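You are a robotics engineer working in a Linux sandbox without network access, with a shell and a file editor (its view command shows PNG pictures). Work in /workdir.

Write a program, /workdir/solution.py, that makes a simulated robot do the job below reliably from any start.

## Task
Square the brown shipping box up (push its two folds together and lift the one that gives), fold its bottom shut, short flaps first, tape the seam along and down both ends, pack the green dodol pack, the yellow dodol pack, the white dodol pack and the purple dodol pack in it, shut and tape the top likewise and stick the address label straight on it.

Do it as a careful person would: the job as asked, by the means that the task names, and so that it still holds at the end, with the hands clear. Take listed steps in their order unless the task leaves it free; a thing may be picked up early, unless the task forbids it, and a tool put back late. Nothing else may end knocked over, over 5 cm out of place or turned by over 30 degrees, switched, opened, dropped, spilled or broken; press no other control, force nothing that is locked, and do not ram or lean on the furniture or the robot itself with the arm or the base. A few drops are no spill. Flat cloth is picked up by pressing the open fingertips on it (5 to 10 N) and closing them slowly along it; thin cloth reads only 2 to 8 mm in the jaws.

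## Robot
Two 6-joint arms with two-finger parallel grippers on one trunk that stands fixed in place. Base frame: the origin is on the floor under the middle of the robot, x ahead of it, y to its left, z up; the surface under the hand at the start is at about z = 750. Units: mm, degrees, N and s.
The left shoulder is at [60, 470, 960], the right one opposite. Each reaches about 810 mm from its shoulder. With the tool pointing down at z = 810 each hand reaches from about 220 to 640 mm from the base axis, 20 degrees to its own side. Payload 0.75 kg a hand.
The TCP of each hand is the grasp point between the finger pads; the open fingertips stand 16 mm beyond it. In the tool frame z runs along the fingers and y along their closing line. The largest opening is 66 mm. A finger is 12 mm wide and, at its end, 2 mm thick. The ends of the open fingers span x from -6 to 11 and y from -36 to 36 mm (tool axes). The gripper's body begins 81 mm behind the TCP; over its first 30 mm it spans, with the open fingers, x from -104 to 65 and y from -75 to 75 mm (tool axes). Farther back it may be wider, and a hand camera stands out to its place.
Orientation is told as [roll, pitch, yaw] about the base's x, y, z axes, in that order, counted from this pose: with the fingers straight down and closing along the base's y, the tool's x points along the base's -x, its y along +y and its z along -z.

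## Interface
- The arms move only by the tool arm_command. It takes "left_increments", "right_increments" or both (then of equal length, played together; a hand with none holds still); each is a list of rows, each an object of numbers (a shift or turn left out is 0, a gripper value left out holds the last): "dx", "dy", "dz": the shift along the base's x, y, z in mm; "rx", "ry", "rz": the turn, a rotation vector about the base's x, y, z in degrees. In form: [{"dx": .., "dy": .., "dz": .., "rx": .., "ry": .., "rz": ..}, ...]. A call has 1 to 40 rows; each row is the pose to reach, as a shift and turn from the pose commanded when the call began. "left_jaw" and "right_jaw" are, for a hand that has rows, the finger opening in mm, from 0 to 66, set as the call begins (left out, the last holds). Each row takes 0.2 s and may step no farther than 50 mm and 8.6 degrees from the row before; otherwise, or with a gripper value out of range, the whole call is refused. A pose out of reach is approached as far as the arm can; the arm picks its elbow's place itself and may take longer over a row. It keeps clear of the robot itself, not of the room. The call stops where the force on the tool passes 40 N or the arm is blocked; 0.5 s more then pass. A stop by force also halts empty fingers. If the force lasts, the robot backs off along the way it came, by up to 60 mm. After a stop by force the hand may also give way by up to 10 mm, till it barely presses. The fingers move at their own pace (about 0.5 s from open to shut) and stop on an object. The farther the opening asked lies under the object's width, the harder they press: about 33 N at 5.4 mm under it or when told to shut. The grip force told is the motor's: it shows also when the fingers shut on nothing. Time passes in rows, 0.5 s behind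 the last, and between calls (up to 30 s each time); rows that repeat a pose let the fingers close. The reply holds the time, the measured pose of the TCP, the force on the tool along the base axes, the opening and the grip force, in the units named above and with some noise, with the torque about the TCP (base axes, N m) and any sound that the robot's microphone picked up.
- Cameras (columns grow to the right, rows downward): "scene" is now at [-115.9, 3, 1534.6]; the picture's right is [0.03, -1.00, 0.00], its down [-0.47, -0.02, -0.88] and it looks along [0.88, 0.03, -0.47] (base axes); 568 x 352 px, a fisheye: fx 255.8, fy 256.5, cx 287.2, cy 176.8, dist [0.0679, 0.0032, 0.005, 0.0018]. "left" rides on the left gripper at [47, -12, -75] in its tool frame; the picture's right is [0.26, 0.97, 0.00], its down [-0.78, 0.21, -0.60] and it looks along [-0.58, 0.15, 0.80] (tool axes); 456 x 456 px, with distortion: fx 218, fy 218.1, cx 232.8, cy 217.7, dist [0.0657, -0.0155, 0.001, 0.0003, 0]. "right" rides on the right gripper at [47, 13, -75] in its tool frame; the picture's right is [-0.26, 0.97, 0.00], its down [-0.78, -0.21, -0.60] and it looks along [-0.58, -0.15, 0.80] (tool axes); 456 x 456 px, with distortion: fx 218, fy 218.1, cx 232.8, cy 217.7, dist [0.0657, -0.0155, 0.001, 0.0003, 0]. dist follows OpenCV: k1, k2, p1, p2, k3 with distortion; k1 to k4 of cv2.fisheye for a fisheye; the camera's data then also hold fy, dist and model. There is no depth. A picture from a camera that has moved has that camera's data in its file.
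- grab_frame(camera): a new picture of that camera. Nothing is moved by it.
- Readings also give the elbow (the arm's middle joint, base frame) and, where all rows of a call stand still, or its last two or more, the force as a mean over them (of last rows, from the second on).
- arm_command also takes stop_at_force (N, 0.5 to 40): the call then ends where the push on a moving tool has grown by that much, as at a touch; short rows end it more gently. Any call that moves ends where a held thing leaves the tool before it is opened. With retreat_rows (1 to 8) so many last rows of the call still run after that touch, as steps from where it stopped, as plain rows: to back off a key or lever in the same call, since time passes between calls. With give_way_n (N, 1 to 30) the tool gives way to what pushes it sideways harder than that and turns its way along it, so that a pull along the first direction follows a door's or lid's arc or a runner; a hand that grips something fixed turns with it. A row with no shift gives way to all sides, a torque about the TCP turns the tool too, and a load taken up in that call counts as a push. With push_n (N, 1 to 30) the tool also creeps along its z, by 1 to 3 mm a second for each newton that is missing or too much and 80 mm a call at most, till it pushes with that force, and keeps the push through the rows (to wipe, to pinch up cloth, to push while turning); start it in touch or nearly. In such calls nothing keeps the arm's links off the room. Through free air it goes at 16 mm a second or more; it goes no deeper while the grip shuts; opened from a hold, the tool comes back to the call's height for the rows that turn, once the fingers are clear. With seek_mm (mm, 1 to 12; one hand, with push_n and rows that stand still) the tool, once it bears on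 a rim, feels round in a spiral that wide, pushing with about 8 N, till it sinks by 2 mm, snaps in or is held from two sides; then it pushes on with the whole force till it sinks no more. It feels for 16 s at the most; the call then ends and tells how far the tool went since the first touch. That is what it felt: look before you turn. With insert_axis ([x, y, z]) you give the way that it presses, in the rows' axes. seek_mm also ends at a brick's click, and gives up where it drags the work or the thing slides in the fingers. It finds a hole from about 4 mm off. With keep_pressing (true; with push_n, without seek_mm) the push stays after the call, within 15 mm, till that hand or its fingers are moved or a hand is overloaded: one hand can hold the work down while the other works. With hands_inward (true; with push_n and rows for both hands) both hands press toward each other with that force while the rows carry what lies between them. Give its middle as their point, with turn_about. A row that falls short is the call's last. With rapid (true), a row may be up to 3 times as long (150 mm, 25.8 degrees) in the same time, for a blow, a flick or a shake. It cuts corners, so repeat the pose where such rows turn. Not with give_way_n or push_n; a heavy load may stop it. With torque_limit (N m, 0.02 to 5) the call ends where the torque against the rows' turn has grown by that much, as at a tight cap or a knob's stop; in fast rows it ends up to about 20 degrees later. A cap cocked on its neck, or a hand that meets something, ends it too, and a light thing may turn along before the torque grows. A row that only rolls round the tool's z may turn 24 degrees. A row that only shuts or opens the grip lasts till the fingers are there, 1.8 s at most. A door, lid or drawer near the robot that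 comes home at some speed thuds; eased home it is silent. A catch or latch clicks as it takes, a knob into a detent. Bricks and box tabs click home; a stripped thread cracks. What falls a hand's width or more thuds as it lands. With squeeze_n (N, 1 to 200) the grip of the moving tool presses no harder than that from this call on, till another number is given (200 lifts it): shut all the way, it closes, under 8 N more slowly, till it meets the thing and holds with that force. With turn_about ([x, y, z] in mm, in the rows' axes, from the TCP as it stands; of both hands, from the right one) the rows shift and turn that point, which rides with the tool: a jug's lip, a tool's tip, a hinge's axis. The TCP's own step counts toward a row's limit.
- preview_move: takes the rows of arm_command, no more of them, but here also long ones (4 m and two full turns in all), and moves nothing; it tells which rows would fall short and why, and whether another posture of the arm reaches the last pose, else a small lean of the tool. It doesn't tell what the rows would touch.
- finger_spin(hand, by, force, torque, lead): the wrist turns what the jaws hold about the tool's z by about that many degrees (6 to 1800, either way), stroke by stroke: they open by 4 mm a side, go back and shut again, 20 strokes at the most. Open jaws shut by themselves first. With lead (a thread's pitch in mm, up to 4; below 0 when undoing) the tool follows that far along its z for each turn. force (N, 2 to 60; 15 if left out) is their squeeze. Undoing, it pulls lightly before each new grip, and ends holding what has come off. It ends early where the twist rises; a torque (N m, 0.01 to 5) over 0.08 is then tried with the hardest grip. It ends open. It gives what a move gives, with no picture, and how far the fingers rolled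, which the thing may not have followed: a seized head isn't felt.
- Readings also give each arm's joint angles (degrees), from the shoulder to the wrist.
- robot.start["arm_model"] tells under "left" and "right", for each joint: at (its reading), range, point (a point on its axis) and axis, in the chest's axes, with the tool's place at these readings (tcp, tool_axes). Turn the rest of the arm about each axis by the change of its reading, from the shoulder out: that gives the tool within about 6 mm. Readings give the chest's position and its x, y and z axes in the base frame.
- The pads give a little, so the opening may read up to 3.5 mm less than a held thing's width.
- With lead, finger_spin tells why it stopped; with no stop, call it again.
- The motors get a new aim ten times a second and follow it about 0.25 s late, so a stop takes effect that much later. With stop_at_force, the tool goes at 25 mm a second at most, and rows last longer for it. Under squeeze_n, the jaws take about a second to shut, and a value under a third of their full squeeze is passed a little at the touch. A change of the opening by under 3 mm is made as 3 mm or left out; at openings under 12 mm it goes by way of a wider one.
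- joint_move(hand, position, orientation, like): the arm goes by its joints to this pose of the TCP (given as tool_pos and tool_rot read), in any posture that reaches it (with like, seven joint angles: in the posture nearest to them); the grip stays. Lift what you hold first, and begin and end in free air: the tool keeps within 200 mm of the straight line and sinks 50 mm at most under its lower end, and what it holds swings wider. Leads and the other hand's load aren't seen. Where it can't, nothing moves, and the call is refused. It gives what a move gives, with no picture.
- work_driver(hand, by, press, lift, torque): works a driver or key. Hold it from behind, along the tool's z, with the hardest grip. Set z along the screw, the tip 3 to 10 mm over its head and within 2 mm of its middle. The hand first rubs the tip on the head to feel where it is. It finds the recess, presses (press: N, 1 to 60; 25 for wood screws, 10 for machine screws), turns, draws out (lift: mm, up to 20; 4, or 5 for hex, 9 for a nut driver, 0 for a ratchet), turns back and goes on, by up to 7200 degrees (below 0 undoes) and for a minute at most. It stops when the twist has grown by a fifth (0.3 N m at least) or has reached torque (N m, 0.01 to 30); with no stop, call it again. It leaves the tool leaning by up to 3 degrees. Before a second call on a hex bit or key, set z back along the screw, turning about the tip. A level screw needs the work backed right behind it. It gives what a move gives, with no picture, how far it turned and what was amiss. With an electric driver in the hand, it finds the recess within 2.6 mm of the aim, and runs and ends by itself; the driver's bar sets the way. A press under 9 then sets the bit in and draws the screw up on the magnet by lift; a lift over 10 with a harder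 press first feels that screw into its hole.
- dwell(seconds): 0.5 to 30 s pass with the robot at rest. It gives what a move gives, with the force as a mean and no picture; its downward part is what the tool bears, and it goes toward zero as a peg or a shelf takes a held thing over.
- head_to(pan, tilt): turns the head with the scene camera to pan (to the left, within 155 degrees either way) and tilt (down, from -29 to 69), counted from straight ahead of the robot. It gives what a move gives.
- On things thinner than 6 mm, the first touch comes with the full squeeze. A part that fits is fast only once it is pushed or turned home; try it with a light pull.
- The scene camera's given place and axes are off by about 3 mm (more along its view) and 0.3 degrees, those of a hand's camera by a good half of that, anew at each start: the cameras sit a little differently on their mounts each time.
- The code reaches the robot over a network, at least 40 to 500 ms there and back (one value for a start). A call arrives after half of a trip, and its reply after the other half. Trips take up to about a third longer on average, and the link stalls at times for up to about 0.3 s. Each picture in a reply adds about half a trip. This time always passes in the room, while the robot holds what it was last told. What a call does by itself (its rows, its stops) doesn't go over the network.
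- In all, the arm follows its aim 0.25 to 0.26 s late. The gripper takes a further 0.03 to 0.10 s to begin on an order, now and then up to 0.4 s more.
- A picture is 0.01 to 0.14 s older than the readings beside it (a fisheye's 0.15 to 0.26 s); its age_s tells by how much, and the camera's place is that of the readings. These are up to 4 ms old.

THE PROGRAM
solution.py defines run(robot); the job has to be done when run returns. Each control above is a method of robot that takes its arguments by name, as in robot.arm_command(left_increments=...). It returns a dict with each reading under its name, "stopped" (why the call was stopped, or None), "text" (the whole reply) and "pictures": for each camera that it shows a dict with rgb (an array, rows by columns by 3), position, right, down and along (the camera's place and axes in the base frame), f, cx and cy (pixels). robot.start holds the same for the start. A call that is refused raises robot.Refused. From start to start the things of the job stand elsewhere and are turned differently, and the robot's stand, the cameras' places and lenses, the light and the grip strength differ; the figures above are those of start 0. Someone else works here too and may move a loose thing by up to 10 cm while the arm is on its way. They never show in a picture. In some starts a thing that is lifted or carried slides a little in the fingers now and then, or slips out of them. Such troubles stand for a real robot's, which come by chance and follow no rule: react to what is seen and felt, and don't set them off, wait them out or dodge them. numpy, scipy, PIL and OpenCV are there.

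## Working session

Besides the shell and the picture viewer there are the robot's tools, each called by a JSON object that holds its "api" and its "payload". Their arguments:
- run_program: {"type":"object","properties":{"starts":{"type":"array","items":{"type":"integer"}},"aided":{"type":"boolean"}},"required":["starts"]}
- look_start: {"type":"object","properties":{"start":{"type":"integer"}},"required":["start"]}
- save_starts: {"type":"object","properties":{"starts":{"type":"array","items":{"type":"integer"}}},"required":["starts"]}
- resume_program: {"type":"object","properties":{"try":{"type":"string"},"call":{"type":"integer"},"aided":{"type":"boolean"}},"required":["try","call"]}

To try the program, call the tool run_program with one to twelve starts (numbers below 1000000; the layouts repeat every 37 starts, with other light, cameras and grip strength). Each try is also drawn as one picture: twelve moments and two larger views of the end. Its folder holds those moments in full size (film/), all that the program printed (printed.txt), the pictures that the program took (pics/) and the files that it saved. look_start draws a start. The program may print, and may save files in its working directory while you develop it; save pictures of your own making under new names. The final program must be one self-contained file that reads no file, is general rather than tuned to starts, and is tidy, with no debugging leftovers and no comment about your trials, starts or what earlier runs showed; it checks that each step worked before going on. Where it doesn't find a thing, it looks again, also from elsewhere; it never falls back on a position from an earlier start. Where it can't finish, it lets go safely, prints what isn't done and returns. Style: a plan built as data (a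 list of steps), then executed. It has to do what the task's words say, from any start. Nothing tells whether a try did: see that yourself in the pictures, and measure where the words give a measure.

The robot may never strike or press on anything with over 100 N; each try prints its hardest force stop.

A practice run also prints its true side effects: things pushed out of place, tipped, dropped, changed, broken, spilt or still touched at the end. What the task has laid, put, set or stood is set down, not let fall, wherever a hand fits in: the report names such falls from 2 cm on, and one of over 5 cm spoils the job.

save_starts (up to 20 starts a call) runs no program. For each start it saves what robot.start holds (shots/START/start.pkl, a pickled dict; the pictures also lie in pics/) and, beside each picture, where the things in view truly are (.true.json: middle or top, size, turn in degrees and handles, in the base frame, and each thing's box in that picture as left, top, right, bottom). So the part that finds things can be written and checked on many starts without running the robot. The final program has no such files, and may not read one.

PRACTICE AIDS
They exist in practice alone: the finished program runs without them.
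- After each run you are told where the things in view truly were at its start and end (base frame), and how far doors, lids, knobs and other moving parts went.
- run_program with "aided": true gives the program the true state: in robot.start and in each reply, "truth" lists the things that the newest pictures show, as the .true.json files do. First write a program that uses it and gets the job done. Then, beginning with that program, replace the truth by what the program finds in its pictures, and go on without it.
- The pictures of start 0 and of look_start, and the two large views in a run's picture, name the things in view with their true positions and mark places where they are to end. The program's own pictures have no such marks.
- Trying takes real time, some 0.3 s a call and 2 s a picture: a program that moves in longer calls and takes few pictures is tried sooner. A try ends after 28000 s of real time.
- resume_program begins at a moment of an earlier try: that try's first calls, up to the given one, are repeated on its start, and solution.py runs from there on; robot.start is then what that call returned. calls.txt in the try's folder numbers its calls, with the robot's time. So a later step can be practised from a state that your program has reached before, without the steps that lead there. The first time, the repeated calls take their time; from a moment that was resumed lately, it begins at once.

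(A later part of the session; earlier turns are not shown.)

```bash
cd /workdir; cat prog/30_arms.py prog/50_world.py
```

```text
# ---------------------------------------------------------------- moving soft arms accurately

SAG = vec(1.0, 0.19, 0.10, 0.7, 0.4, 1.5)
FRICTION = vec(0.19, 0.62, 0.25, 0.24, 0.33, 0.30)
FRICTION_PER_LOAD = vec(0, 0.07, 0.11, 0, 0, 0)
ROW_KEYS = ("dx", "dy", "dz", "rx", "ry", "rz")
REST, WORKING = vec(-10, -15, 85, 0, 95, 0), vec(35, 20, 85, 0, 75, 35)
NO_LOAD = (0.0, np.zeros(3))
WIDE_OPEN = 66.0


class Arm(Chain):
    """One arm: its calibration, what it holds, what it was last told and the joint angles it truly has."""

    def __init__(self, hand, reply):
        super().__init__(hand)
        self.nominal, self.offsets, self.mount = Chain(hand), np.zeros(6), np.eye(4)
        self.holds, self.in_hand, self.held, self.load = None, np.eye(4), None, NO_LOAD
        self.push, self.tip = np.zeros(3), TIP
        self.heading, self.bias = np.zeros(6), np.zeros((2, 6))
        self.read(reply)
        self.told, self.aim_q = self.read_T, self.q

    def read(self, reply):
        R = Rotation.from_euler("xyz", reply[self.hand + "_tool_rot"], degrees=True).as_matrix()
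        self.read_T = pose(R @ TOOL_DOWN, reply[self.hand + "_tool_pos"])
        self.read_q = self.solve_reading(self.read_T, np.delete(np.array(reply[self.hand + "_joint angles"], float), 2))
        self.opening = reply[self.hand + "_gripper_width"]

    def solve_reading(self, T, joints):
        q = self.nominal.nearest(T, joints)
        return q if q is not None and np.abs(q - joints).max() < 1.5 else joints

    def adjust(self, offsets, shift, mount):
        """Sets the calibration. The readings are about right in the middle of the work space, but for `shift`."""
        self.aim_q = self.aim_q + offsets - self.offsets
        self.offsets, self.mount = offsets, mount
        drift = self.nominal.tool(WORKING + offsets)[:3, 3] - self.nominal.tool(WORKING)[:3, 3]
        self.shoulder = self.nominal.shoulder - drift + shift

    @property
    def q(self):
        return self.read_q + self.offsets

    @property
    def T(self):
        return self.tool(self.q)

    @property
    def aim(self):
        return self.tool(self.aim_q)

    def solids(self, q=None):
        T, elbow, wrist = self.forward(self.q if q is None else q)
        return hand_solids(self.opening).at(T) + link(elbow, wrist, 32) + link(self.shoulder, elbow, 36)

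    def points(self):
        """Points of the hand and of what it holds, in the tool's frame."""
        return np.r_[hand_points(self.opening), self.held.points() if self.held else np.zeros((0, 3))]

    def hold(self, name, in_hand=None):
        """Notes what the hand holds, if anything, and its pose in the tool's frame."""
        self.holds, self.in_hand, self.held, self.load = name, in_hand, None, NO_LOAD
        if name:
            self.held = SHAPES[name].at(in_hand)
            self.load = (MASSES.get(name, 0.0), self.held.middles[0])

    def best_path(self, paths, points, obstacles, needed):
        """The path that keeps best clear of obstacles, limits and a straight wrist, and its first posture; or None."""
        found = []
        for rank, path in enumerate(paths):
            for course in self.courses(whole(path)):
                ease = min(15, *map(joint_margin, course)) + min(20, *(abs(q[4]) for q in course))
                found.append((ease - rank - np.abs(course[0] - self.aim_q).sum() / 50, path, course))
        best = (-math.inf, None)
        for ease, path, course in sorted(found, key=lambda option: -option[0]):
            if ease + 20 > best[0]:
                room = self.clearance(course, points, obstacles, needed)
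                if room >= needed and ease + min(room, 20) > best[0]:
                    best = (ease + min(room, 20), (path, course[0]))
        return best[1]

    def order(self, q, push):
        """The pose to tell the robot so that the joints come to rest at q, sag and friction allowed for."""
        self.heading = np.clip(self.heading + 2.5 * (q - self.aim_q), -1, 1)
        self.aim_q, self.push = q, push
        torques = self.torques(q, self.load, push, self.tip)
        told = q - self.offsets - SAG * torques + self.heading * (FRICTION + FRICTION_PER_LOAD * np.abs(torques))
        told += (self.bias[0] * (1 - self.heading) + self.bias[1] * (1 + self.heading)) / 2
        return self.nominal.tool(np.clip(told, JOINT_LOW - (0, 0, 3, 0, 0, 0) + 0.5, JOINT_HIGH - 0.5))

    def ways_out(self, q, obstacles, margin):
        """Straight moves from a posture into free air that come no nearer to anything; the shortest first."""
        T, points = self.tool(q), self.points()
        nearest = self.clearance([q], points, obstacles)
        found = [[]] if nearest >= margin else []
        home = unit((self.shoulder - T[:3, 3]) * (1, 1, 0))
        for back, up, homeward in ((0, 50, 0), (50, 0, 0), (0, 0, 60), (40, 60, 0), (0, 120, 0), (110, 0, 0),
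                                   (0, 100, 70), (0, 200, 0), (0, 180, 140)):
            course = self.follow(along([T, shifted(backed(T, back), UP * up + home * homeward)], 15), q)
            if (course and self.clearance(course[-1:], points, obstacles) >= margin
                    and self.clearance(course, points, obstacles) >= min(nearest, margin) - 2):
                found.append(course)
        return found

    def free_course(self, goal, obstacles, margin):
        """Joint angles that lead to a posture clear of the obstacles, or None."""
        start, points, rng = self.aim_q, self.points(), np.random.default_rng(0)
        outs, ins = self.ways_out(start, obstacles, margin), self.ways_out(goal, obstacles, margin)
        pairs = sorted(itertools.product(range(len(outs)), range(len(ins))), key=sum)
        tries = [(i, j, None) for i, j in pairs[:12]] + [(i, j, REST) for i, j in pairs[:6]]
        tries += [(i, j, None) for i, j in pairs[12:]]
        tries += [(*pairs[rng.integers(len(pairs))], (start + goal) / 2 + rng.normal((-10, -15, 0, 0, 0, 0), 25))
                  for _ in range(150 if pairs else 0)]
        for i, j, via in tries:
            if via is not None and joint_margin(via) < 3:
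                continue
            stops = [([start] + outs[i])[-1]] + ([] if via is None else [via]) + [([goal] + ins[j])[-1]]
            middle = [q for a, b in zip(stops, stops[1:]) for q in joint_line(a, b)]
            if self.clearance(middle[1::2] + middle[::2], points, obstacles, margin - 1) >= margin - 1:
                return outs[i] + middle + ([goal] + ins[j])[-2::-1]
        return None


def joint_line(a, b):
    """Closely spaced joint angles from one posture to another."""
    turn = np.abs(b - a)
    steps = max(turn @ vec(11, 10, 8, 3.5, 3.5, 1.5) / 45, turn[3:].sum() / 9, 1)
    return list(np.linspace(a, b, math.ceil(steps) + 1)[1:])


class Body:
    """Both arms, moved in true coordinates."""

    def __init__(self, robot):
        self.robot, self.reply = robot, robot.start
        self.arms = {hand: Arm(hand, robot.start) for hand in SIDE}
        self.sounds = []

    def __getitem__(self, hand):
        return self.arms[hand]

    def call(self, name, **arguments):
        try:
            self.reply = getattr(self.robot, name)(**arguments)
        except self.robot.Refused as refusal:
            raise Failed(f"the robot refused a move: {refusal}") from None
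        for arm in self.arms.values():
            arm.read(self.reply)
        self.sounds += [line for line in self.reply["text"].split("\n") if "heard" in line]
        return self.reply["stopped"]

    def wait(self, seconds):
        for left in np.arange(seconds, 0, -30.0):
            self.call("dwell", seconds=min(left, 30))

    def send(self, told, jaws=None, **options):
        """Plays told poses. After a stop the arms take their place as their aim, and the move counts as failed."""
        rows = spaced({h: self[h].told for h in told}, told, 48, 8.3)
        for k in range(0, len(next(iter(rows.values()))), 40):
            arguments = dict(options, **{h + "_jaw": float(opening) for h, opening in (jaws or {}).items()})
            for hand, places in rows.items():
                A, poses = self[hand].told, [T for T, _ in places[k:k + 40]]
                arguments[hand + "_increments"] = [
                    dict(zip(ROW_KEYS, map(float, np.r_[B[:3, 3] - A[:3, 3], rotvec(B[:3, :3] @ A[:3, :3].T)])))
                    for B in poses]
                self[hand].told = poses[-1]
            stopped = self.call("arm_command", **arguments)
            stopped = stopped or next(iter(re.findall(r"the arm would meet [^;]*|out of reach", self.reply["text"])[-1:]), None)
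            if stopped:
                for hand in rows:
                    self.swing(hand, self[hand].q)
                raise Failed(f"a move was stopped: {stopped}")

    def go(self, paths, jaws=None, step=36.0, turn=7.0, hold=0, **options):
        """Moves one or both hands along straight lines through the given places."""
        rows = spaced({h: (self[h].aim, self[h].push) for h in paths}, paths, step, turn)
        rows = {h: places + places[-1:] * hold for h, places in rows.items()}
        solved = {h: self[h].follow([T for T, _ in places], self[h].aim_q, 1) for h, places in rows.items()}
        for hand, course in solved.items():
            if course is None:
                raise Failed(f"the {hand} hand cannot follow a path to {rows[hand][-1][0][:3, 3].round()}")
        self.send({h: [self[h].order(q, push) for q, (_, push) in zip(solved[h], rows[h])] for h in rows},
                  jaws, **options)

    def play(self, paths, *legs, **options):
        """Moves one or both hands along these legs of their paths."""
        self.go({hand: [place for leg in legs for place in path[leg]] for hand, path in paths.items()}, **options)

    def expect(self, hands, tolerance, trouble):
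        """Checks that hands in touch with something got where they were sent."""
        if any(gap(self[hand].T, self[hand].aim)[0] > tolerance for hand in hands):
            raise Failed(trouble)

    def grip(self, hand, opening, squeeze=200):
        self.send({hand: [self[hand].told] * 2}, {hand: opening}, squeeze_n=squeeze)
        return self[hand].opening

    def swing(self, hand, q):
        """Goes by the joints; this also makes the told pose known exactly."""
        arm = self[hand]
        arm.aim_q = arm.q
        arm.told = arm.order(q, np.zeros(3))
        angles = Rotation.from_matrix(arm.told[:3, :3] @ TOOL_DOWN).as_euler("xyz", degrees=True)
        return self.call("joint_move", hand=hand, position=arm.told[:3, 3].tolist(), orientation=angles.tolist(),
                         like=np.insert(q, 2, 0).tolist())

    def travel(self, hand, goal, obstacles):
        """Takes a hand through free air to a posture."""
        arm, other = self[hand], self[OTHER[hand]]
        obstacles = obstacles + other.solids().grown(8) + (other.held.at(other.T) if other.held else NOTHING)
        for margin in (25, 12):
            course = arm.free_course(goal, obstacles, margin)
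            if course:
                break
        else:
            raise Failed(f"no free way for the {hand} hand to {arm.tool(goal)[:3, 3].round()}")
        # Rows cannot lead through a straight wrist, so that part goes by the joints, a few steps at a time.
        straight = [min(abs(a[4]), abs(b[4])) < 9 or a[4] * b[4] < 0 for a, b in zip([arm.aim_q] + course, course)]
        for by_joints, part in itertools.groupby(zip(straight, course), key=lambda pair: pair[0]):
            part = [q for _, q in part]
            if not by_joints:
                self.send({hand: [arm.order(q, np.zeros(3)) for q in part]})
            elif any(self.swing(hand, q) for q in part[::-4][::-1]):
                self.swing(hand, arm.q)
                raise Failed(f"the {hand} hand was stopped on its way")
        self.settle(hand)

    def settle(self, *hands):
        """After a move in free air: learns from what error remains, for the moves to come."""
        for hand in hands:
            arm = self[hand]
            if gap(arm.T, arm.aim)[0] > 14 or np.abs(arm.aim_q - arm.q).max() > 25:
                self.swing(hand, arm.q)
                raise Failed(f"the {hand} hand did not get to its place")
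            arm.bias += 0.5 * np.clip(arm.aim_q - arm.q, -0.5, 0.5) * [arm.heading < -0.8, arm.heading > 0.8]


# ---------------------------------------------------------------- what the robot knows of the bench

WHOLE_BENCH, WHOLE_DECK, BENCH_DEPTH = (vec(490, -150, BENCH_Z), 560.0), (vec(0, 0, DECK_Z), 360.0), 460.0
MAP_PITCH = 3.0
BENCH_MAP = np.stack(np.meshgrid(np.arange(180, 740, MAP_PITCH), np.arange(-750, 500, MAP_PITCH), BENCH_Z,
                                 indexing="ij"), -1)[:, :, 0]
HEAD = {"pan": -12, "tilt": 52}
YAWS = dict({colour: np.arange(0, 180, 15) for colour in PACK_COLOURS},
            feeder=np.arange(-60, 61, 12), gun=np.arange(-180, 180, 12))


class World(Body):
    """The robot with its cameras, and where it last saw the things."""

    def __init__(self, robot):
        super().__init__(robot)
        start = {camera: View(picture) for camera, picture in robot.start["pictures"].items()}
        self.gains = {camera: view.gains for camera, view in start.items()}
        self.in_tool = {hand: inv(self[hand].read_T) @ start[hand].T for hand in SIDE}
        self.head_mount = np.eye(4)
        self.box, self.box_may_be, self.places, self.shapes = None, [], {}, dict(SHAPES)
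        self.near_edge, self.bare, self.walls, self.station = None, None, STAND, None

    @property
    def room(self):
        return self.walls + BENCH

    @property
    def bounds(self):
        """The room for work in which the fingertips may touch the bench."""
        return self.walls + BENCH.grown(-12)

    def look(self, camera):
        view = View(self.robot.grab_frame(camera=camera)["pictures"][camera], self.gains[camera])
        self.gains[camera], view.camera, view.given = view.gains, camera, view.T
        if camera in SIDE:
            view.read_q = self[camera].solve_reading(view.given @ inv(self.in_tool[camera]), self[camera].read_q)
        self.place_camera(view)
        view.hidden = (view.covered(self["left"].solids() + self["right"].solids()) > 0.1).astype(np.float32)
        return view

    def place_camera(self, view):
        if view.camera in SIDE:
            arm = self[view.camera]
            view.T = arm.tool(view.read_q + arm.offsets) @ self.in_tool[arm.hand] @ arm.mount
        else:
            view.T = view.given @ self.head_mount

    def things(self, *but):
        """The solids of all things that stand on the bench, but for the named ones."""
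        solids = self.box.solids() if self.box and "box" not in but else NOTHING
        for name, place in self.places.items():
            if name not in but + (self["left"].holds, self["right"].holds):
                solids = solids + self.shapes[name].at(place)
        return solids

    def go_to(self, hand, goal):
        arm, other = self[hand], self[OTHER[hand]]
        if arm.clearance([goal], arm.points(), other.solids()) < 6:
            if other.push.any() or other.holds:
                raise Failed("the hands are in each other's way")
            self.rest(other.hand)
        self.travel(hand, goal, self.things() + self.room)

    def rest(self, *hands):
        for hand in hands:
            if np.abs(self[hand].aim_q - REST).max() > 5:
                self.go_to(hand, REST)

    def viewpoint(self, hand, target, distance):
        """The nearest posture from which a hand's camera looks down on a point."""
        arm, found = self[hand], []
        home, obstacles = arm.shoulder - target, self.things() + self.room + self[OTHER[hand]].solids()
        for tilt, aside, roll in itertools.product((25, 40, 55), (0, -50, 50), (0, 60, -60, 120, -120, 180)):
            eye = target + lean(atan(home[1], home[0]) + aside, 180 - tilt) * distance
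            for q in arm.postures(camera_pose(arm, eye, target, roll)):
                if joint_margin(q) > 6 and arm.clearance([q], arm.points(), obstacles) > 26:
                    found.append((tilt + np.abs(q - arm.q).sum() / 8, q))
        if not found:
            raise Failed(f"the {hand} camera cannot get a view of {target.round()}")
        return min(found, key=lambda pair: pair[0])[1]

    def viewings(self, near, views):
        """The given pictures; then one with the free arms out of the way; then one from a hand."""
        yield views or [self.look("scene")]
        free = [hand for hand in SIDE if not self[hand].push.any()]
        self.rest(*free)
        yield [self.look("scene")]
        for hand in sorted(free, key=lambda h: norm(self[h].shoulder - near))[:1]:
            self.go_to(hand, self.viewpoint(hand, near, 380))
            yield [self.look(hand)]

    def seek(self, name, guesses, views):
        """Finds a thing near its last place, else anywhere. A guess is a shape, its looseness, last place and yaws.

        Gives the number of the guess that fits best, the place and the changes of its creases.
        """
        last = guesses[0][2]
        anywhere = [WHOLE_BENCH] + [WHOLE_DECK] * (name in PACK_COLOURS)
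        areas = anywhere if last is None else [None]
        for views in self.viewings(WHOLE_BENCH[0] if last is None else last[:3, 3], views):
            for area in areas:
                found = [locate(views, shaped, loose, area or (place[:3, 3], 130.0), yaws, self.things(name), self.room)
                         for shaped, loose, place, yaws in guesses]
                best = int(np.argmax([score for score, *_ in found]))
                if found[best][0]:
                    return best, *found[best][1:]
            areas = [None] * (last is not None) + anywhere
        raise Failed(f"cannot find the {name}")

    def find(self, name, *views):
        guess = (lambda _: self.shapes[name], np.zeros(0), self.places.get(name), YAWS[name])
        self.places[name] = self.seek(name, [guess], views)[1]

    def find_box(self, *views, like=()):
        """Finds the box as it was last, or like one of the given ones, and measures its loose creases."""
        boxes = list(like) or [self.box]
        guesses = [(lambda change, box=box: box.bent(change).shape(), box.looseness, box.place,
                    np.arange(-45, 46, 9) + (-90 if box.place is None else yaw_of(box.place))) for box in boxes]
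        best, place, change = self.seek("box", guesses, views)
        self.box = boxes[best].bent(change).but(place=place)
        return self.box

    def find_in_hand(self, hand, *views):
        """Measures how a held thing has slid and pivoted between the fingers."""
        arm = self[hand]
        numbers, counts = fit_edges(views, lambda p: arm.held.at(arm.T @ small_move(p)), np.zeros(6),
                                    (1.5, 8, 1.5, 5, 1, 5), self.things() + self.room, (16, 8, 4, 2))
        expected, fitting = counts.sum(0)
        if fitting < max(10, 0.3 * expected):
            raise Failed(f"cannot see how the {arm.holds} lies in the hand")
        arm.hold(arm.holds, small_move(numbers) @ arm.in_hand)

    def handy(self, paths, opening, name):
        """A hand that has room and reach for one of these paths."""
        for needed, hand in itertools.product((15, 4), ("right", "left")):
            if self[hand].best_path(paths, hand_points(opening), self.things(name) + self.bounds, needed):
                return hand
        raise Failed(f"neither hand has room and reach at the {name}")

    def approach(self, hand, paths, opening=None, but="box", also=NOTHING):
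        """Takes a hand to the start of the best path, unless it is near there; gives the path and whether it moved."""
        arm = self[hand]
        points = hand_points(arm.opening if opening is None else opening)
        found = arm.best_path(paths, points, self.things(but) + self.bounds + also, 1)
        if not found:
            raise Failed(f"the {hand} hand has no room or no reach at the {but}")
        path, q = found
        if opening is not None and abs(arm.opening - opening) > 2:
            self.grip(hand, opening)
        far = gap(arm.aim, arm.tool(q))[0] > 18 or np.abs(q - arm.aim_q).max() > 25
        if far:
            self.go_to(hand, q)
        return path, far

    def reach(self, name, paths_for, openings):
        """Approaches a thing with one or both hands and looks again from there, till it stays where it was."""
        for looks in range(5):
            found = {hand: self.approach(hand, paths_for(hand), opening, name) for hand, opening in openings.items()}
            if looks and not any(far for _, far in found.values()):
                return {hand: path for hand, (path, _) in found.items()}
            views = [self.look(hand) for hand in openings]
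            if name == "box":
                self.find_box(self.look("scene"), *views)
            else:
                self.find(name, *views)
        raise Failed(f"cannot keep track of the {name}")

    def find_bench(self, view):
        """Maps where the bench is bare, or bears one of the known things, and finds its near edge."""
        known = cv2.dilate(view.covered(self.things()), np.ones((5, 5)))
        blue, known = (sample(image, view.project(BENCH_MAP)) > 0.5 for image in (view.likeness("bench"), known))
        if blue.mean() < 0.1:
            raise Failed("cannot see the bench")
        x, y = BENCH_MAP[..., 0], BENCH_MAP[..., 1]
        self.near_edge, left_edge = x[blue.mean(1) > 0.25].min(), y[:, blue.mean(0) > 0.2].max()
        bare = cv2.medianBlur(np.uint8(blue | known), 5) * (x > self.near_edge) * (y < left_edge)
        self.bare = cv2.distanceTransform(bare, cv2.DIST_L2, 5) * MAP_PITCH
        self.walls = STAND + block("wall", (self.near_edge + BENCH_DEPTH, -1500, 700), (1200, 900, 1100))

    def bare_round(self, points):
        """How far round each point the bench is free of unknown things."""
        return sample(self.bare, (points - BENCH_MAP[0, 0])[..., 1::-1] / MAP_PITCH)


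def survey(world):
    """Takes the arms out of the way and finds all things."""
    world.call("head_to", **HEAD)
    for hand in SIDE:
        world.swing(hand, world[hand].q)
        world.travel(hand, REST, world.room + block("unknown", (220, -900, 700), (800, 600, 840)))
    view = world.look("scene")
    world.find_bench(view)
    world.find_box(view, like=[Box("lying", None, square=2.0)])
    for name in ("feeder", "gun", "green", "purple", "yellow", "white"):
        world.find(name, view)


def calibration_postures(world, arm, count):
    """Postures as unlike each other as can be from which a hand's camera sees the flat box."""
    rng, found, target = np.random.default_rng(1), [], world.box.place[:3, 3]
    obstacles, points = world.things() + world.room, hand_points(WIDE_OPEN)
    for _ in range(1500):
        eye = rng.uniform((200, -120, 950), (600, 420, 1200)) * (1, SIDE[arm.hand], 1)
        if 290 < norm(eye - target) < 600 and unit(eye - target)[2] > 0.5:
            found += [q for q in arm.postures(camera_pose(arm, eye, target, rng.uniform(-180, 180)))[:1]
                      if joint_margin(q) > 8 and q[4] > 20 and abs(q[3]) < 110
                      and arm.clearance([q], points, obstacles) > 55]
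    chosen = found[:1]
    while 0 < len(chosen) < count:
        chosen.append(max(found, key=lambda q: min(norm((q - c) * (2, 2, 2, 1, 1.5, 0.5)) for c in chosen)))
    return sorted(chosen, key=lambda q: q[5])


def fit_calibration(world, views):
    """Fits the arms' errors, the cameras' mounts and the things' places to the outlines in all pictures."""
    shapes = [world.box.shape()] + [world.shapes[name] for name in world.places]
    places = [world.box.place] + list(world.places.values())
    arm_spread = [1, 1, 1, 1.5, 1.5, 1.5] + [2.5] * 3 + [0.17, 0.17, 0.17, 1.7, 1.7, 3.5]
    spread = np.r_[0.3, 0.3, 0.3, 3, 3, 6, arm_spread * 2, [10, 10, 2] * len(places)]

    def cameras(numbers):
        world.head_mount = small_move(numbers[:6])
        for arm, own in zip(world.arms.values(), numbers[6:36].reshape(2, -1)):
            arm.adjust(own[:6], own[6:9], small_move(own[9:]))
        for view in views:
            world.place_camera(view)

    def moved(numbers):
        return [slid(place, own) for place, own in zip(places, numbers[36:].reshape(-1, 3))]

    def model(numbers):
        return sum((shape.at(place) for shape, place in zip(shapes, moved(numbers))), NOTHING)

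    numbers, _ = fit_edges(views, lambda p: shapes[0].at(moved(p)[0]), np.zeros(39), spread[:39],
                           world.things("box") + BENCH, (40, 20, 10, 5), cameras)
    numbers, counts = fit_edges(views, model, np.zeros(len(spread)), spread, BENCH, (6, 3, 1.5), cameras,
                                np.r_[numbers, np.tile(numbers[36:], len(places) - 1)])
    world.box.place, *others = moved(numbers)
    world.places = dict(zip(world.places, others))
    return counts[:, 1] / np.maximum(counts[:, 0], 1)


def calibrate(world):
    """Measures how far the arms and cameras truly lie from their readings."""
    world.rest(*SIDE)
    views = [world.look("scene")]
    world.find_box(*views)
    for hand in SIDE:
        for q in calibration_postures(world, world[hand], 8):
            world.go_to(hand, q)
            views.append(world.look(hand))
        world.rest(hand)
    views.append(world.look("scene"))
    fits = fit_calibration(world, views)
    if np.sort(fits)[2] < 0.5 or min(fits[0], fits[-1]) < 0.6:
        raise Failed("the pictures of the flat box do not agree")
    world.find_bench(views[-1])
```

```bash
cd /workdir; cat prog/60_paths.py
```

```text
# ---------------------------------------------------------------- the hands' paths
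# Where there is a choice, a list of paths is given.

def sliding(place, goal, spots, force, leans=((0, 0), (20, -90), (20, 90), (30, -40), (30, 40))):
    """Two fingertips press on a thing at one of these spots and draw it over the bench."""
    paths = []
    for spot, (tilt, bearing), side in itertools.product(spots, leans, (1, -1)):
        start = touching(tool_axes(lean(bearing, tilt), side * lean(bearing + 90, 90)), apply(place, spot), TIP)
        way = [blend(place, goal, t) @ inv(place) @ start for t in (0.1, 0.4, 0.7, 1)]
        push = 2 * unit(way[-1][:3, 3] - start[:3, 3] + 1e-6) - force * UP
        paths.append(dict(come=[raised(start, 45), raised(start, 6)], press=[(start, push * UP)],
                          draw=[(T, push) for T in way], leave=[way[-1], raised(way[-1], 45)]))
    return paths


def steering(place, goal, hand):
    """To turn the flat box, each hand presses on its own end of it."""
    s = SIDE[hand]
    return sliding(place, goal, [(-s * x, y, 11) for x, y in ((140, 0), (140, -70), (100, -30))], 9,
                   [(tilt, -s * bearing) for tilt, bearing in ((0, 90), (20, 90), (33, 60))])


def folds(angle, tip):
    """The left and the right fold of the lying box that is opened by `angle` and has its left fold tipped up."""
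    half = (LENGTH * cos(tip) + WIDTH * cos(angle - tip)) / 2
    return vec(-half, 0, BOARD + LENGTH * sin(tip)), vec(half, 0, BOARD + WIDTH * sin(angle - tip))


def loosening(box, hand, opening):
    """A fingertip pushes on each fold of the flat box, and the right fold, which gives, is lifted.

    Only a push at the height of the creases has leverage; `opening` sets that height for the finger off the bench.
    """
    s = SIDE[hand]

    def path(turn, side):
        def at(angle, force=0.0, off=0.0, down=0.0, lift=0.0):
            left, right = folds(angle, 0)
            inward = s * unit(right - left)
            fold = (left if s > 0 else right) - X * (left[0] + (LENGTH + WIDTH) / 2)
            if angle < 3 or s > 0:
                fold[2] = (opening + 4) * sin(32)
            R = tool_axes(lean(90 - 90 * s + turn, 32), -side * lean(90 - 90 * s + turn, 90))
            T = touching(R, fold - s * off * X + lift * UP, TIP - side * (opening / 2 + 2) * Y)
            return box.place @ T, box.place[:3, :3] @ (force * inward - (down + 2 * (force > 0 < s)) * UP)

        lift = [at(angle, np.interp(angle, (10, 35), (9, 4))) for angle in (6, 12, 20, 30, 40, 48)]
        return dict(come=[at(2, off=14, lift=50), at(2, off=14, lift=12)],
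                    push=[at(2, off=12), at(2, off=10, down=2), at(2, down=2), at(2, 9, down=1)], lift=lift,
                    lower=lift[::-1] + [at(2, 4), at(2), at(2, off=14, lift=5), at(2, off=14, lift=50)],
                    leave=[at(40, 2), at(30), at(24, off=12), at(24, off=25, lift=50)])

    return [path(turn, side) for turn in (0, -15, 15) for side in (1, -1)]


def squaring(box, shift, hand):
    """The hands push the two folds together and lift them, well past square, as the creases spring back.

    Meanwhile the box goes to the left by `shift`.
    """
    def path(turn, flatter, camera_in):
        def at(angle, tip, squeeze, share=1.0, lift=0.0):
            left, right = folds(angle, tip)
            slack = (unit(right - left) if squeeze >= 0 else X) * (min(angle / 23, 3) - squeeze)
            if hand == "left":
                tilt = np.interp(angle, (0, 70, 112, 140), (30, 45, 45, 38 + flatter))
                T = touching(tool_axes(lean(turn, tilt), -lean(turn, 90)), left + UP - slack, (3, -3, 12))
            else:
                tilt = np.interp(angle, (0, 70, 112, 140), (12, -3, -3, 20)) + flatter + 6 * (not camera_in)
                T = touching(tool_axes(lean(180, tilt), Y if camera_in else -Y), right + 2.5 * UP + slack,
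                             (14.5 if camera_in else -9, 0, 5))
            return box.place @ shifted(T, (-share * shift, 0, lift))

        start = box.square
        overbend = [at(angle, angle - 86, 8) for angle in np.linspace(112, 142, 5)]
        return dict(come=[at(start, 0, -12, 0, 60), at(start, 0, -12, 0, 15)],
                    grip=[at(start, 0, -12, 0), at(start, 0, 8, 0)],
                    lift=[at(start + t * (112 - start), 26 * t, 8, t) for t in np.linspace(0, 1, 13)[1:]],
                    overbend=overbend, ease=overbend[::-1] + [at(102, 13, 4), at(94, 4, 0)],
                    leave=[at(94, 2, -20), at(94, 2, -25, lift=60)])

    if hand == "left":
        return [path(turn, flatter, True) for turn in (0, -15, 15) for flatter in (0, 12)]
    return [path(0, flatter, camera_in) for camera_in in (True, False) for flatter in (0, 12)]


def standing_up(box, goal):
    """The upper bottom flap of the lying box is pinched, and the box swung up to stand on its top flaps."""
    half = HALF_HEIGHT[0] + FLAP
    hinge = pose(None, (WIDTH / 2 * cos(box.square), -HALF_HEIGHT[0], WIDTH / 2 * sin(box.square) + BOARD / 2))

    def carried(pitch, share, lift):
        height = half * sin(pitch) + (WIDTH / 2 + BOARD) * cos(pitch) + lift
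        return raised(blend(box.place, goal, share), height) @ pose(rot(X, -pitch)) @ hinge

    paths = []
    for bend, slant, side in itertools.product((0, 10), (24, 10, 35), (1, -1)):
        hold = pose(tool_axes(lean(90 + slant, 90), side * UP), (0, 22 - FLAP, 0))
        grasp = raised(box.place, box.frame[2, 3]) @ hinge @ pose(rot(X, -bend)) @ hold
        end = carried(90, 1, 0) @ hold
        paths.append(dict(come=[pitched(grasp, apply(grasp, TIP) - 55 * box.place[:3, 1], 10)], grasp=[grasp],
                          lift=[raised(grasp, 30)],
                          carry=[carried(90 * t, t, 30) @ hold for t in np.linspace(0, 1, 8)[1:]], put=[end],
                          leave=[raised(end, 55)]))
    return paths


def on_flap(wall, angle, radius, sideways=0.0):
    """In the lid's frame: a point on the outside of an upper flap, and the direction that pushes the flap shut."""
    out = OUTWARD[wall]
    hinge = out * (WIDTH, LENGTH)[wall % 2] / 2 + UP * (HALF_HEIGHT[wall] - HALF_HEIGHT[0] - BOARD)
    face = out * cos(angle) + UP * sin(angle)
    return hinge + radius * (UP * cos(angle) - out * sin(angle)) + BOARD * face + sideways * (X, Y)[wall % 2], -face


def turning(box, goal):
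    """A long flap of the standing box is pinched, and the box lifted a little and set down anew."""
    paths = []
    for wall, slant, side, half_turn in itertools.product((RIGHT, LEFT), (0, 20, -20), (1, -1), (0, 180)):
        point, inward = on_flap(wall, box.flaps[wall], FLAP - 16)
        down = cross(X, inward) * np.sign(cross(inward, X)[2])
        grasp = box.lid @ pose(tool_axes(down * cos(slant) + X * sin(slant), side * inward), point + inward * BOARD / 2)
        hold, end = inv(box.place) @ grasp, goal @ pose(rot(UP, half_turn))
        if abs(wrap(yaw_of(end) - yaw_of(box.place))) < 120:
            paths.append(dict(come=[raised(grasp, 60)], grasp=[grasp], lift=[raised(grasp, 20)],
                              carry=[raised(blend(box.place, end, t) @ hold, 20) for t in (0.25, 0.5, 0.75, 1)],
                              put=[end @ hold], leave=[raised(end @ hold, 55)]))
    return paths


def folding(box, wall, angle, radius, tilt, force=0.0, off=0.0, sideways=0.0, camera_out=True):
    """Fingertips side by side push on a flap, leaning toward the box's middle by `tilt`."""
    point, inward = on_flap(wall, angle, radius, sideways)
    R = tool_axes(-OUTWARD[wall] * sin(tilt) - UP * cos(tilt), cross(OUTWARD[wall], UP) * (1 if camera_out else -1))
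    return box.lid @ touching(R, point - inward * (off + 7.5 * abs(R[:, 0] @ inward)), TIP), box.lid[:3, :3] @ inward * force


OVERBENDING_OPENING = 50.0


def overbending(box, hand):
    """A short flap of the empty box is bent far in, so that it stays level afterwards.

    The hand fits between the long flaps best when it leans aside, and pushes with its lower fingertip.
    """
    wall = NEAR if hand == "left" else FAR

    def at(angle, force=0.0, off=0.0):
        tilt = np.interp(angle, (0, 70, 90, 130, 152), (50, 30, 25, 15, 10 if hand == "left" else 4))
        R = rot(X, 27) @ tool_axes(lean(0, SIDE[hand] * tilt), Y)
        point, inward = on_flap(wall, angle, 55, 15)
        T = touching(R, point - inward * (off + 7.5 * abs(R[:, 0] @ inward)), TIP - Y * OVERBENDING_OPENING / 2)
        return box.lid @ T, box.lid[:3, :3] @ inward * force

    start = min(box.flaps[wall], 0) - 5
    return [dict(come=[raised(at(start, off=25)[0], 50), at(start, off=25)],
                 fold=[at(a, a / 32) for a in np.linspace(start, 155, 12)],
                 leave=[at(130, off=3), at(110, off=6), at(85, off=10), raised(at(85, off=10)[0], 110)])]


def pressing(box, hand, point, tilt, turn=0.0, roll=0.0, finger=0, force=0.0, camera_out=True):
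    """Open fingertips press on the lid; `finger` is 1 to place the far one at the point, 0 for their middle."""
    s, side = SIDE[hand], 1 if camera_out else -1
    R = rot(UP, turn) @ rot(Y, roll) @ tool_axes(lean(-90 * s, tilt), side * s * X)
    return box.lid @ touching(R, point, TIP + side * vec(7.5, 34 * s * finger, 0)), -force * UP


def straddling(box, tilt=35, turn=62, roll=0, force=0.0, height=0.0):
    """The left hand with its far fingertip on the left flap; turned by 62 degrees it has one on each flap."""
    return pressing(box, "left", (-11, 31, height), tilt, turn, roll, 1, force)


def holding_seam(box):
    """The left hand holds both long flaps down, makes way for the gun, and then steadies the box behind it."""
    def behind(height, force=0.0):
        return pressing(box, "left", (45, 8, height), 50, 25, force=force)

    return dict(over=[straddling(box, height=50), straddling(box, height=10)],
                hold=[straddling(box, force=26 if box.stance == "upright" else 17)],
                leave=[straddling(box), straddling(box, height=15), pressing(box, "left", (10, 90, 40), 50, 30)],
                steady=[behind(25), behind(0), behind(0, 20)], free=[behind(0), behind(30), behind(70)])


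def shutting_long(box, hand):
    """A long flap is pushed shut. While the right hand holds its flap, the left one swings a finger over the seam."""
    wall = LEFT if hand == "left" else RIGHT
    start, packed = min(box.flaps[wall], 0), box.stance == "upright"

    def path(first_tilt, last_tilt, holding_tilt, camera_out):
        def at(angle, off=0.0):
            return folding(box, wall, angle, np.interp(angle, (35, 80), (66 if packed else 50, 55)),
                           np.interp(angle, (0, 90), (first_tilt, last_tilt)), max(angle, 0) * (off == 0) / 8.5,
                           off, np.interp(angle, (50, 90), (0 if packed else -45, -45)), camera_out)

        legs = dict(come=[raised(at(start, 25)[0], 60), at(start, 25)], fold=[at(a) for a in np.linspace(start, 90, 9)])
        if hand == "left":
            return dict(legs, swing=[straddling(box, *turned, 7) for turned in ((45, 0, 8), (40, 30, 10), (35, 60, 10))],
                        hold=holding_seam(box)["hold"])
        hold = pressing(box, hand, (-45, -38 if holding_tilt > 50 else -48, 0), holding_tilt, force=12, camera_out=camera_out)
        return dict(legs, hold=[hold], leave=[hold[0], backed(raised(hold[0], 6), 10), backed(raised(hold[0], 30), 70)])

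    options = [path(60, 45, 55, True), path(45, 45, 48, True)]
    return options + ([path(42, 38, 40, False)] if hand == "right" else [])


def shutting_short(box, hand):
    """The short flaps of the packed box: the right hand folds the far one, then holds both under its fingertips."""
    if hand == "left":
        def near(angle, force=0.0, off=0.0):
            return folding(box, NEAR, angle, 55, 48, force, off, 25, camera_out=False)

        start = min(box.flaps[NEAR], 0)
        return [dict(come=[raised(near(start, off=25)[0], 60), near(start, off=25)],
                     fold=[near(a, a / 15) for a in np.linspace(start, 100, 8)],
                     leave=[near(90, off=10), near(60, off=30), raised(near(0, off=25)[0], 60)])]

    def path(turn):
        def far(angle, radius=58, force=0.0, off=0.0):
            point, inward = on_flap(FAR, angle, radius, -50 + 33 * sin(turn))
            return (box.lid @ touching(tool_axes(-UP, lean(turn, 90)), point - inward * off, TIP + 33 * Y),
                    box.lid[:3, :3] @ inward * force)

        start = min(box.flaps[FAR], 0)
        return dict(come=[raised(far(start, off=17)[0], 60), far(start, off=17)],
                    fold=[far(a, force=a / 13) for a in np.linspace(start, 90, 8)], span=[far(90, 77, 10, -2.5)],
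                    press=[far(90, 77, 20, -11)], leave=[far(90, 77, off=7), far(90, 77, off=105)])

    return [path(turn) for turn in (0, 8, 15)]


def flaring(box, hand):
    """The long flaps are bent outward from within, to make room for the hand."""
    s = SIDE[hand]

    def path(turn):
        def at(across, height):
            R = rot(UP, turn) @ tool_axes(lean(-90 * s, 20), -s * X)
            return box.lid @ touching(R, (-45, s * (across - 20 * abs(sin(turn))), height), (0, 0, 16))

        return dict(come=[at(55, 115)], enter=[at(50, 95), at(50, 53)], bend=[at(80, 43), at(103, 29)],
                    leave=[at(70, 67), at(80, 120)])

    return [path(turn) for turn in (0, 10, -10, 20, -20)]


def flipping(box, landing, hand):
    """Two opposite corners are clasped between open fingers, and the box is rolled over about that diagonal."""
    s, corner = SIDE[hand], vec(LENGTH / 2 + BOARD, -WIDTH / 2 - BOARD, 0)
    diagonal, bearing = unit(corner), 45 - 90 * s

    def at(frame, pitch, off=0.0, force=0.0):
        inward = lean(bearing, 90)
        R = tool_axes(lean(bearing, 90 - pitch), cross(inward, UP))
        depth = WIDE_OPEN / 2 - off - 7.5 * abs(sin(pitch))
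        return frame @ touching(R, inward * depth - s * corner, TIP), frame[:3, :3] @ diagonal * s * force

    def aloft(roll, height, yaw=-50):
        return level(392, -50, height, yaw) @ pose(rot(diagonal, roll))

    start = raised(box.middle, -17)
    end = raised(Box("upright", landing).middle, 18) @ pose(rot(X, 180))
    return [dict(come=[at(raised(start, 70), pitch, 55), at(start, pitch, 55), at(start, pitch, 12)],
                 clasp=[at(start, pitch), at(start, pitch, force=9)], lift=[at(raised(start, 48), pitch, force=9)],
                 rise=[at(aloft(0, 960, -47), pitch, force=9), at(aloft(0, 1010), 0, force=9)],
                 roll=[at(aloft(roll, 1010), 0, force=9) for roll in range(15, 181, 15)],
                 lower=[at(raised(blend(aloft(180, end[2, 3]), end, 0.5), 100), -40, force=9),
                        at(raised(end, 20), -45, force=9)],
                 put=[at(raised(end, -4), -45, force=9)],
                 leave=[at(end, -45), at(end, -45, 50), at(raised(end, 120), -45, 60)]) for pitch in (45, 55, 30)]


# The gun's handle is gripped with the hand leaning toward the roll, so that the handle's end bears on the hand.
GUN_GRASP = pose(tool_axes(lean(0, 36), -Y), (-52, -18, 25))


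def taking_gun(place):
    return [dict(come=[raised(T, 75)], grasp=[T], lift=[raised(T, 25), raised(T, 75)])
            for askew in (0, 5, -5, 10, -10) for T in [place @ pose(rot(UP, askew) @ GUN_GRASP[:3, :3], GUN_GRASP[:3, 3])]]


def putting_gun(place, in_hand):
    return [dict(come=[raised(T, 75)], lower=[raised(T, 25)], put=[raised(T, -3)], leave=[raised(T, 75)])
            for turn in (0, 5, -5, 10, -10) for T in [slid(place, (0, 0, turn)) @ inv(in_hand)]]


def taping(box, gun):
    """The roller goes up the far wall, along the seam and down the near wall; `gun` is its pose in the hand."""
    end, radius = LENGTH / 2 + BOARD, 10.0

    def at(x, z, tilt, push=(0, 0), y=0):
        R = rot(Y, -tilt) @ np.column_stack([-UP, X, -Y])
        return box.lid @ touching(R, (x, y, z), ROLLER) @ inv(gun), box.lid[:3, :3] @ vec(push[0], 0, push[1])

    wall, low = end + radius, -44 if box.stance == "upright" else -52
    return dict(come=[at(150, 40, 0, y=-130), at(150, -20, 0), at(145, low, 0)],
                up=[at(wall + 6, low, 0), at(wall, low, 0), at(wall, low, 0, (-3, 0)), at(wall, low, 0, (-3, 0)),
                    at(wall, -10, 0, (-3, 0)), at(wall, -2, 0, (-2, 0)), at(125, 8, 0), at(122, 20, 0), at(103, 20, 0)],
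                begin=[at(103, radius, 0), at(103, radius, 0, (0, -8)), at(103, radius, 0, (0, -8)),
                       at(35, radius, 10, (0, -8))],
                along=[at(-40, radius, 36, (0, -9)), at(-80, radius, 46, (0, -9))],
                down=[at(-end, radius, 52, (0, -9))]
                + [at(-end - radius * sin(a), radius * cos(a), 55, (force * sin(a), -force * cos(a)))
                   for a, force in ((30, 6), (60, 4), (90, 3))]
                + [at(-wall, -8, 57, (3.5, 0)), at(-wall, -56, 57, (3.5, 0))],
                cut=[at(-wall, -56, 45, (3, 0)), at(-wall - 2, -56, 35, (3, 0)), at(-150, -56, 35)],
                leave=[at(-160, 20, 20, y=-30), at(-160, 60, 20, y=-160)])


def pack_grasp(tilt, ahead):
    """The tool in the frame of a pack that it grips across its width."""
    return pose(tool_axes(lean(0, tilt), Y), (ahead, 0, 30))


def taking_pack(place, grasp):
    return [dict(come=[backed(T, 70)], grasp=[T], lift=[raised(T, 12), backed(raised(T, 25), 40)])
            for half_turn in (0, 180) for T in [place @ pose(rot(UP, half_turn)) @ grasp]]


def putting_pack(place, grasp):
    return [dict(come=[backed(raised(T, 25), 40)], enter=[raised(T, 12)], put=[raised(T, -2)], leave=[backed(T, 70)])
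            for half_turn in (0, 180) for T in [place @ pose(rot(UP, half_turn)) @ grasp]]


# Where the packs go in the box: along the seam, the layer, and how the hand leans and grips for that place.
SLOTS = dict(zip(PACK_COLOURS, ((58, 0, 25, -15), (-35, 0, 10, 15), (58, 1, 25, -15), (-35, 1, 10, 15))))


def slot_place(box, name):
    return box.middle @ pose(None, (SLOTS[name][0], 0, SLOTS[name][1] * PACK_SIZE[2] - HALF_HEIGHT[1] + 1.5))


def packing(box, name, grasp):
    """A held pack is lowered into its place between the flaps."""
    end = slot_place(box, name) @ grasp
    over = box.lid @ pose(tool_axes(lean(0, 25), Y), (-35, 0, 130))
    way = [blend(over, end, 0.5)] if SLOTS[name][0] > 0 else [raised(end, box.lid[2, 3] + 60 - end[2, 3])]
    return [dict(come=[over], enter=way + [backed(end, 12)], put=[raised(end, -2)],
                 leave=[backed(end, 12)] + way + [over])]


LABEL_SPOT, LABEL_DABS = pose(None, (0, 36, 0)), (30, 12, -6, -22, -38, 40)
LABEL_DROOP = pose(None, (-33, 0, 0)) @ pose(rot(Y, 8)) @ pose(None, (33, 0, 0))


def label_grasp(slant, side):
    """The tool in the frame of the label that it pinches by its near end."""
    return touching(tool_axes(lean(slant, 90), side * UP), (-33, 0, 0), TIP)


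def pitched(T, point, pitch):
    """A tool pose pointed down by `pitch` more, with its fingertips at `point`."""
    return touching(rot(cross(UP, T[:3, 2]), pitch) @ T[:3, :3], point, TIP)


def taking_label(feeder, grasp):
    """The label is pinched where it stands out from the feeder, and peeled off."""
    T = feeder @ LABEL_ON_FEEDER @ grasp
    tip, ahead = apply(T, TIP), T[:3, 2]
    return dict(come=[pitched(T, tip - 52 * ahead + 18 * UP, 20)], grasp=[pitched(T, tip, 20)],
                peel=[pitched(T, tip + 25 * UP, 10), pitched(T, tip - 22 * ahead + 90 * UP, 10)])


def laying_label(box, grasp):
    """The label is laid on the lid, its far end first."""
    T = box.lid @ LABEL_SPOT @ grasp
    tip, ahead = apply(T, TIP), T[:3, 2]

    def at(forward, height, pitch=27):
        return pitched(T, tip + forward * ahead + height * UP, pitch)

    return dict(come=[at(15, 95, 30), at(15, 60, 30)], lay=[at(15, 44, 30), at(7, 28, 28), at(2, 14), at(0, 5)],
                ease=[at(0, 9)], leave=[at(-22, 9)], away=[at(-65, 45)])


def dabbing(box, spots):
    """Two fingertips press the label down at these places along it."""
    def path(R):
        def at(x, height, force=0.0):
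            return box.lid @ LABEL_SPOT @ touching(R, (x, 0, height), TIP), -force * UP

        return dict(come=[at(spots[0], 60)], press=[at(spots[0], 10), at(spots[0], 0), at(spots[0], 0, 8)],
                    dab=[place for x in spots for place in (at(x, 10), at(x, 0), at(x, 0, 8), at(x, 0, 8), at(x, 10))],
                    leave=[at(spots[-1], 60)])

    return [path(tool_axes(lean(bearing, tilt), side * lean(bearing + 90, 90)))
            for tilt, bearing in ((0, 0), (20, 90), (20, -90), (35, 90), (35, -90)) for side in (1, -1)]
```

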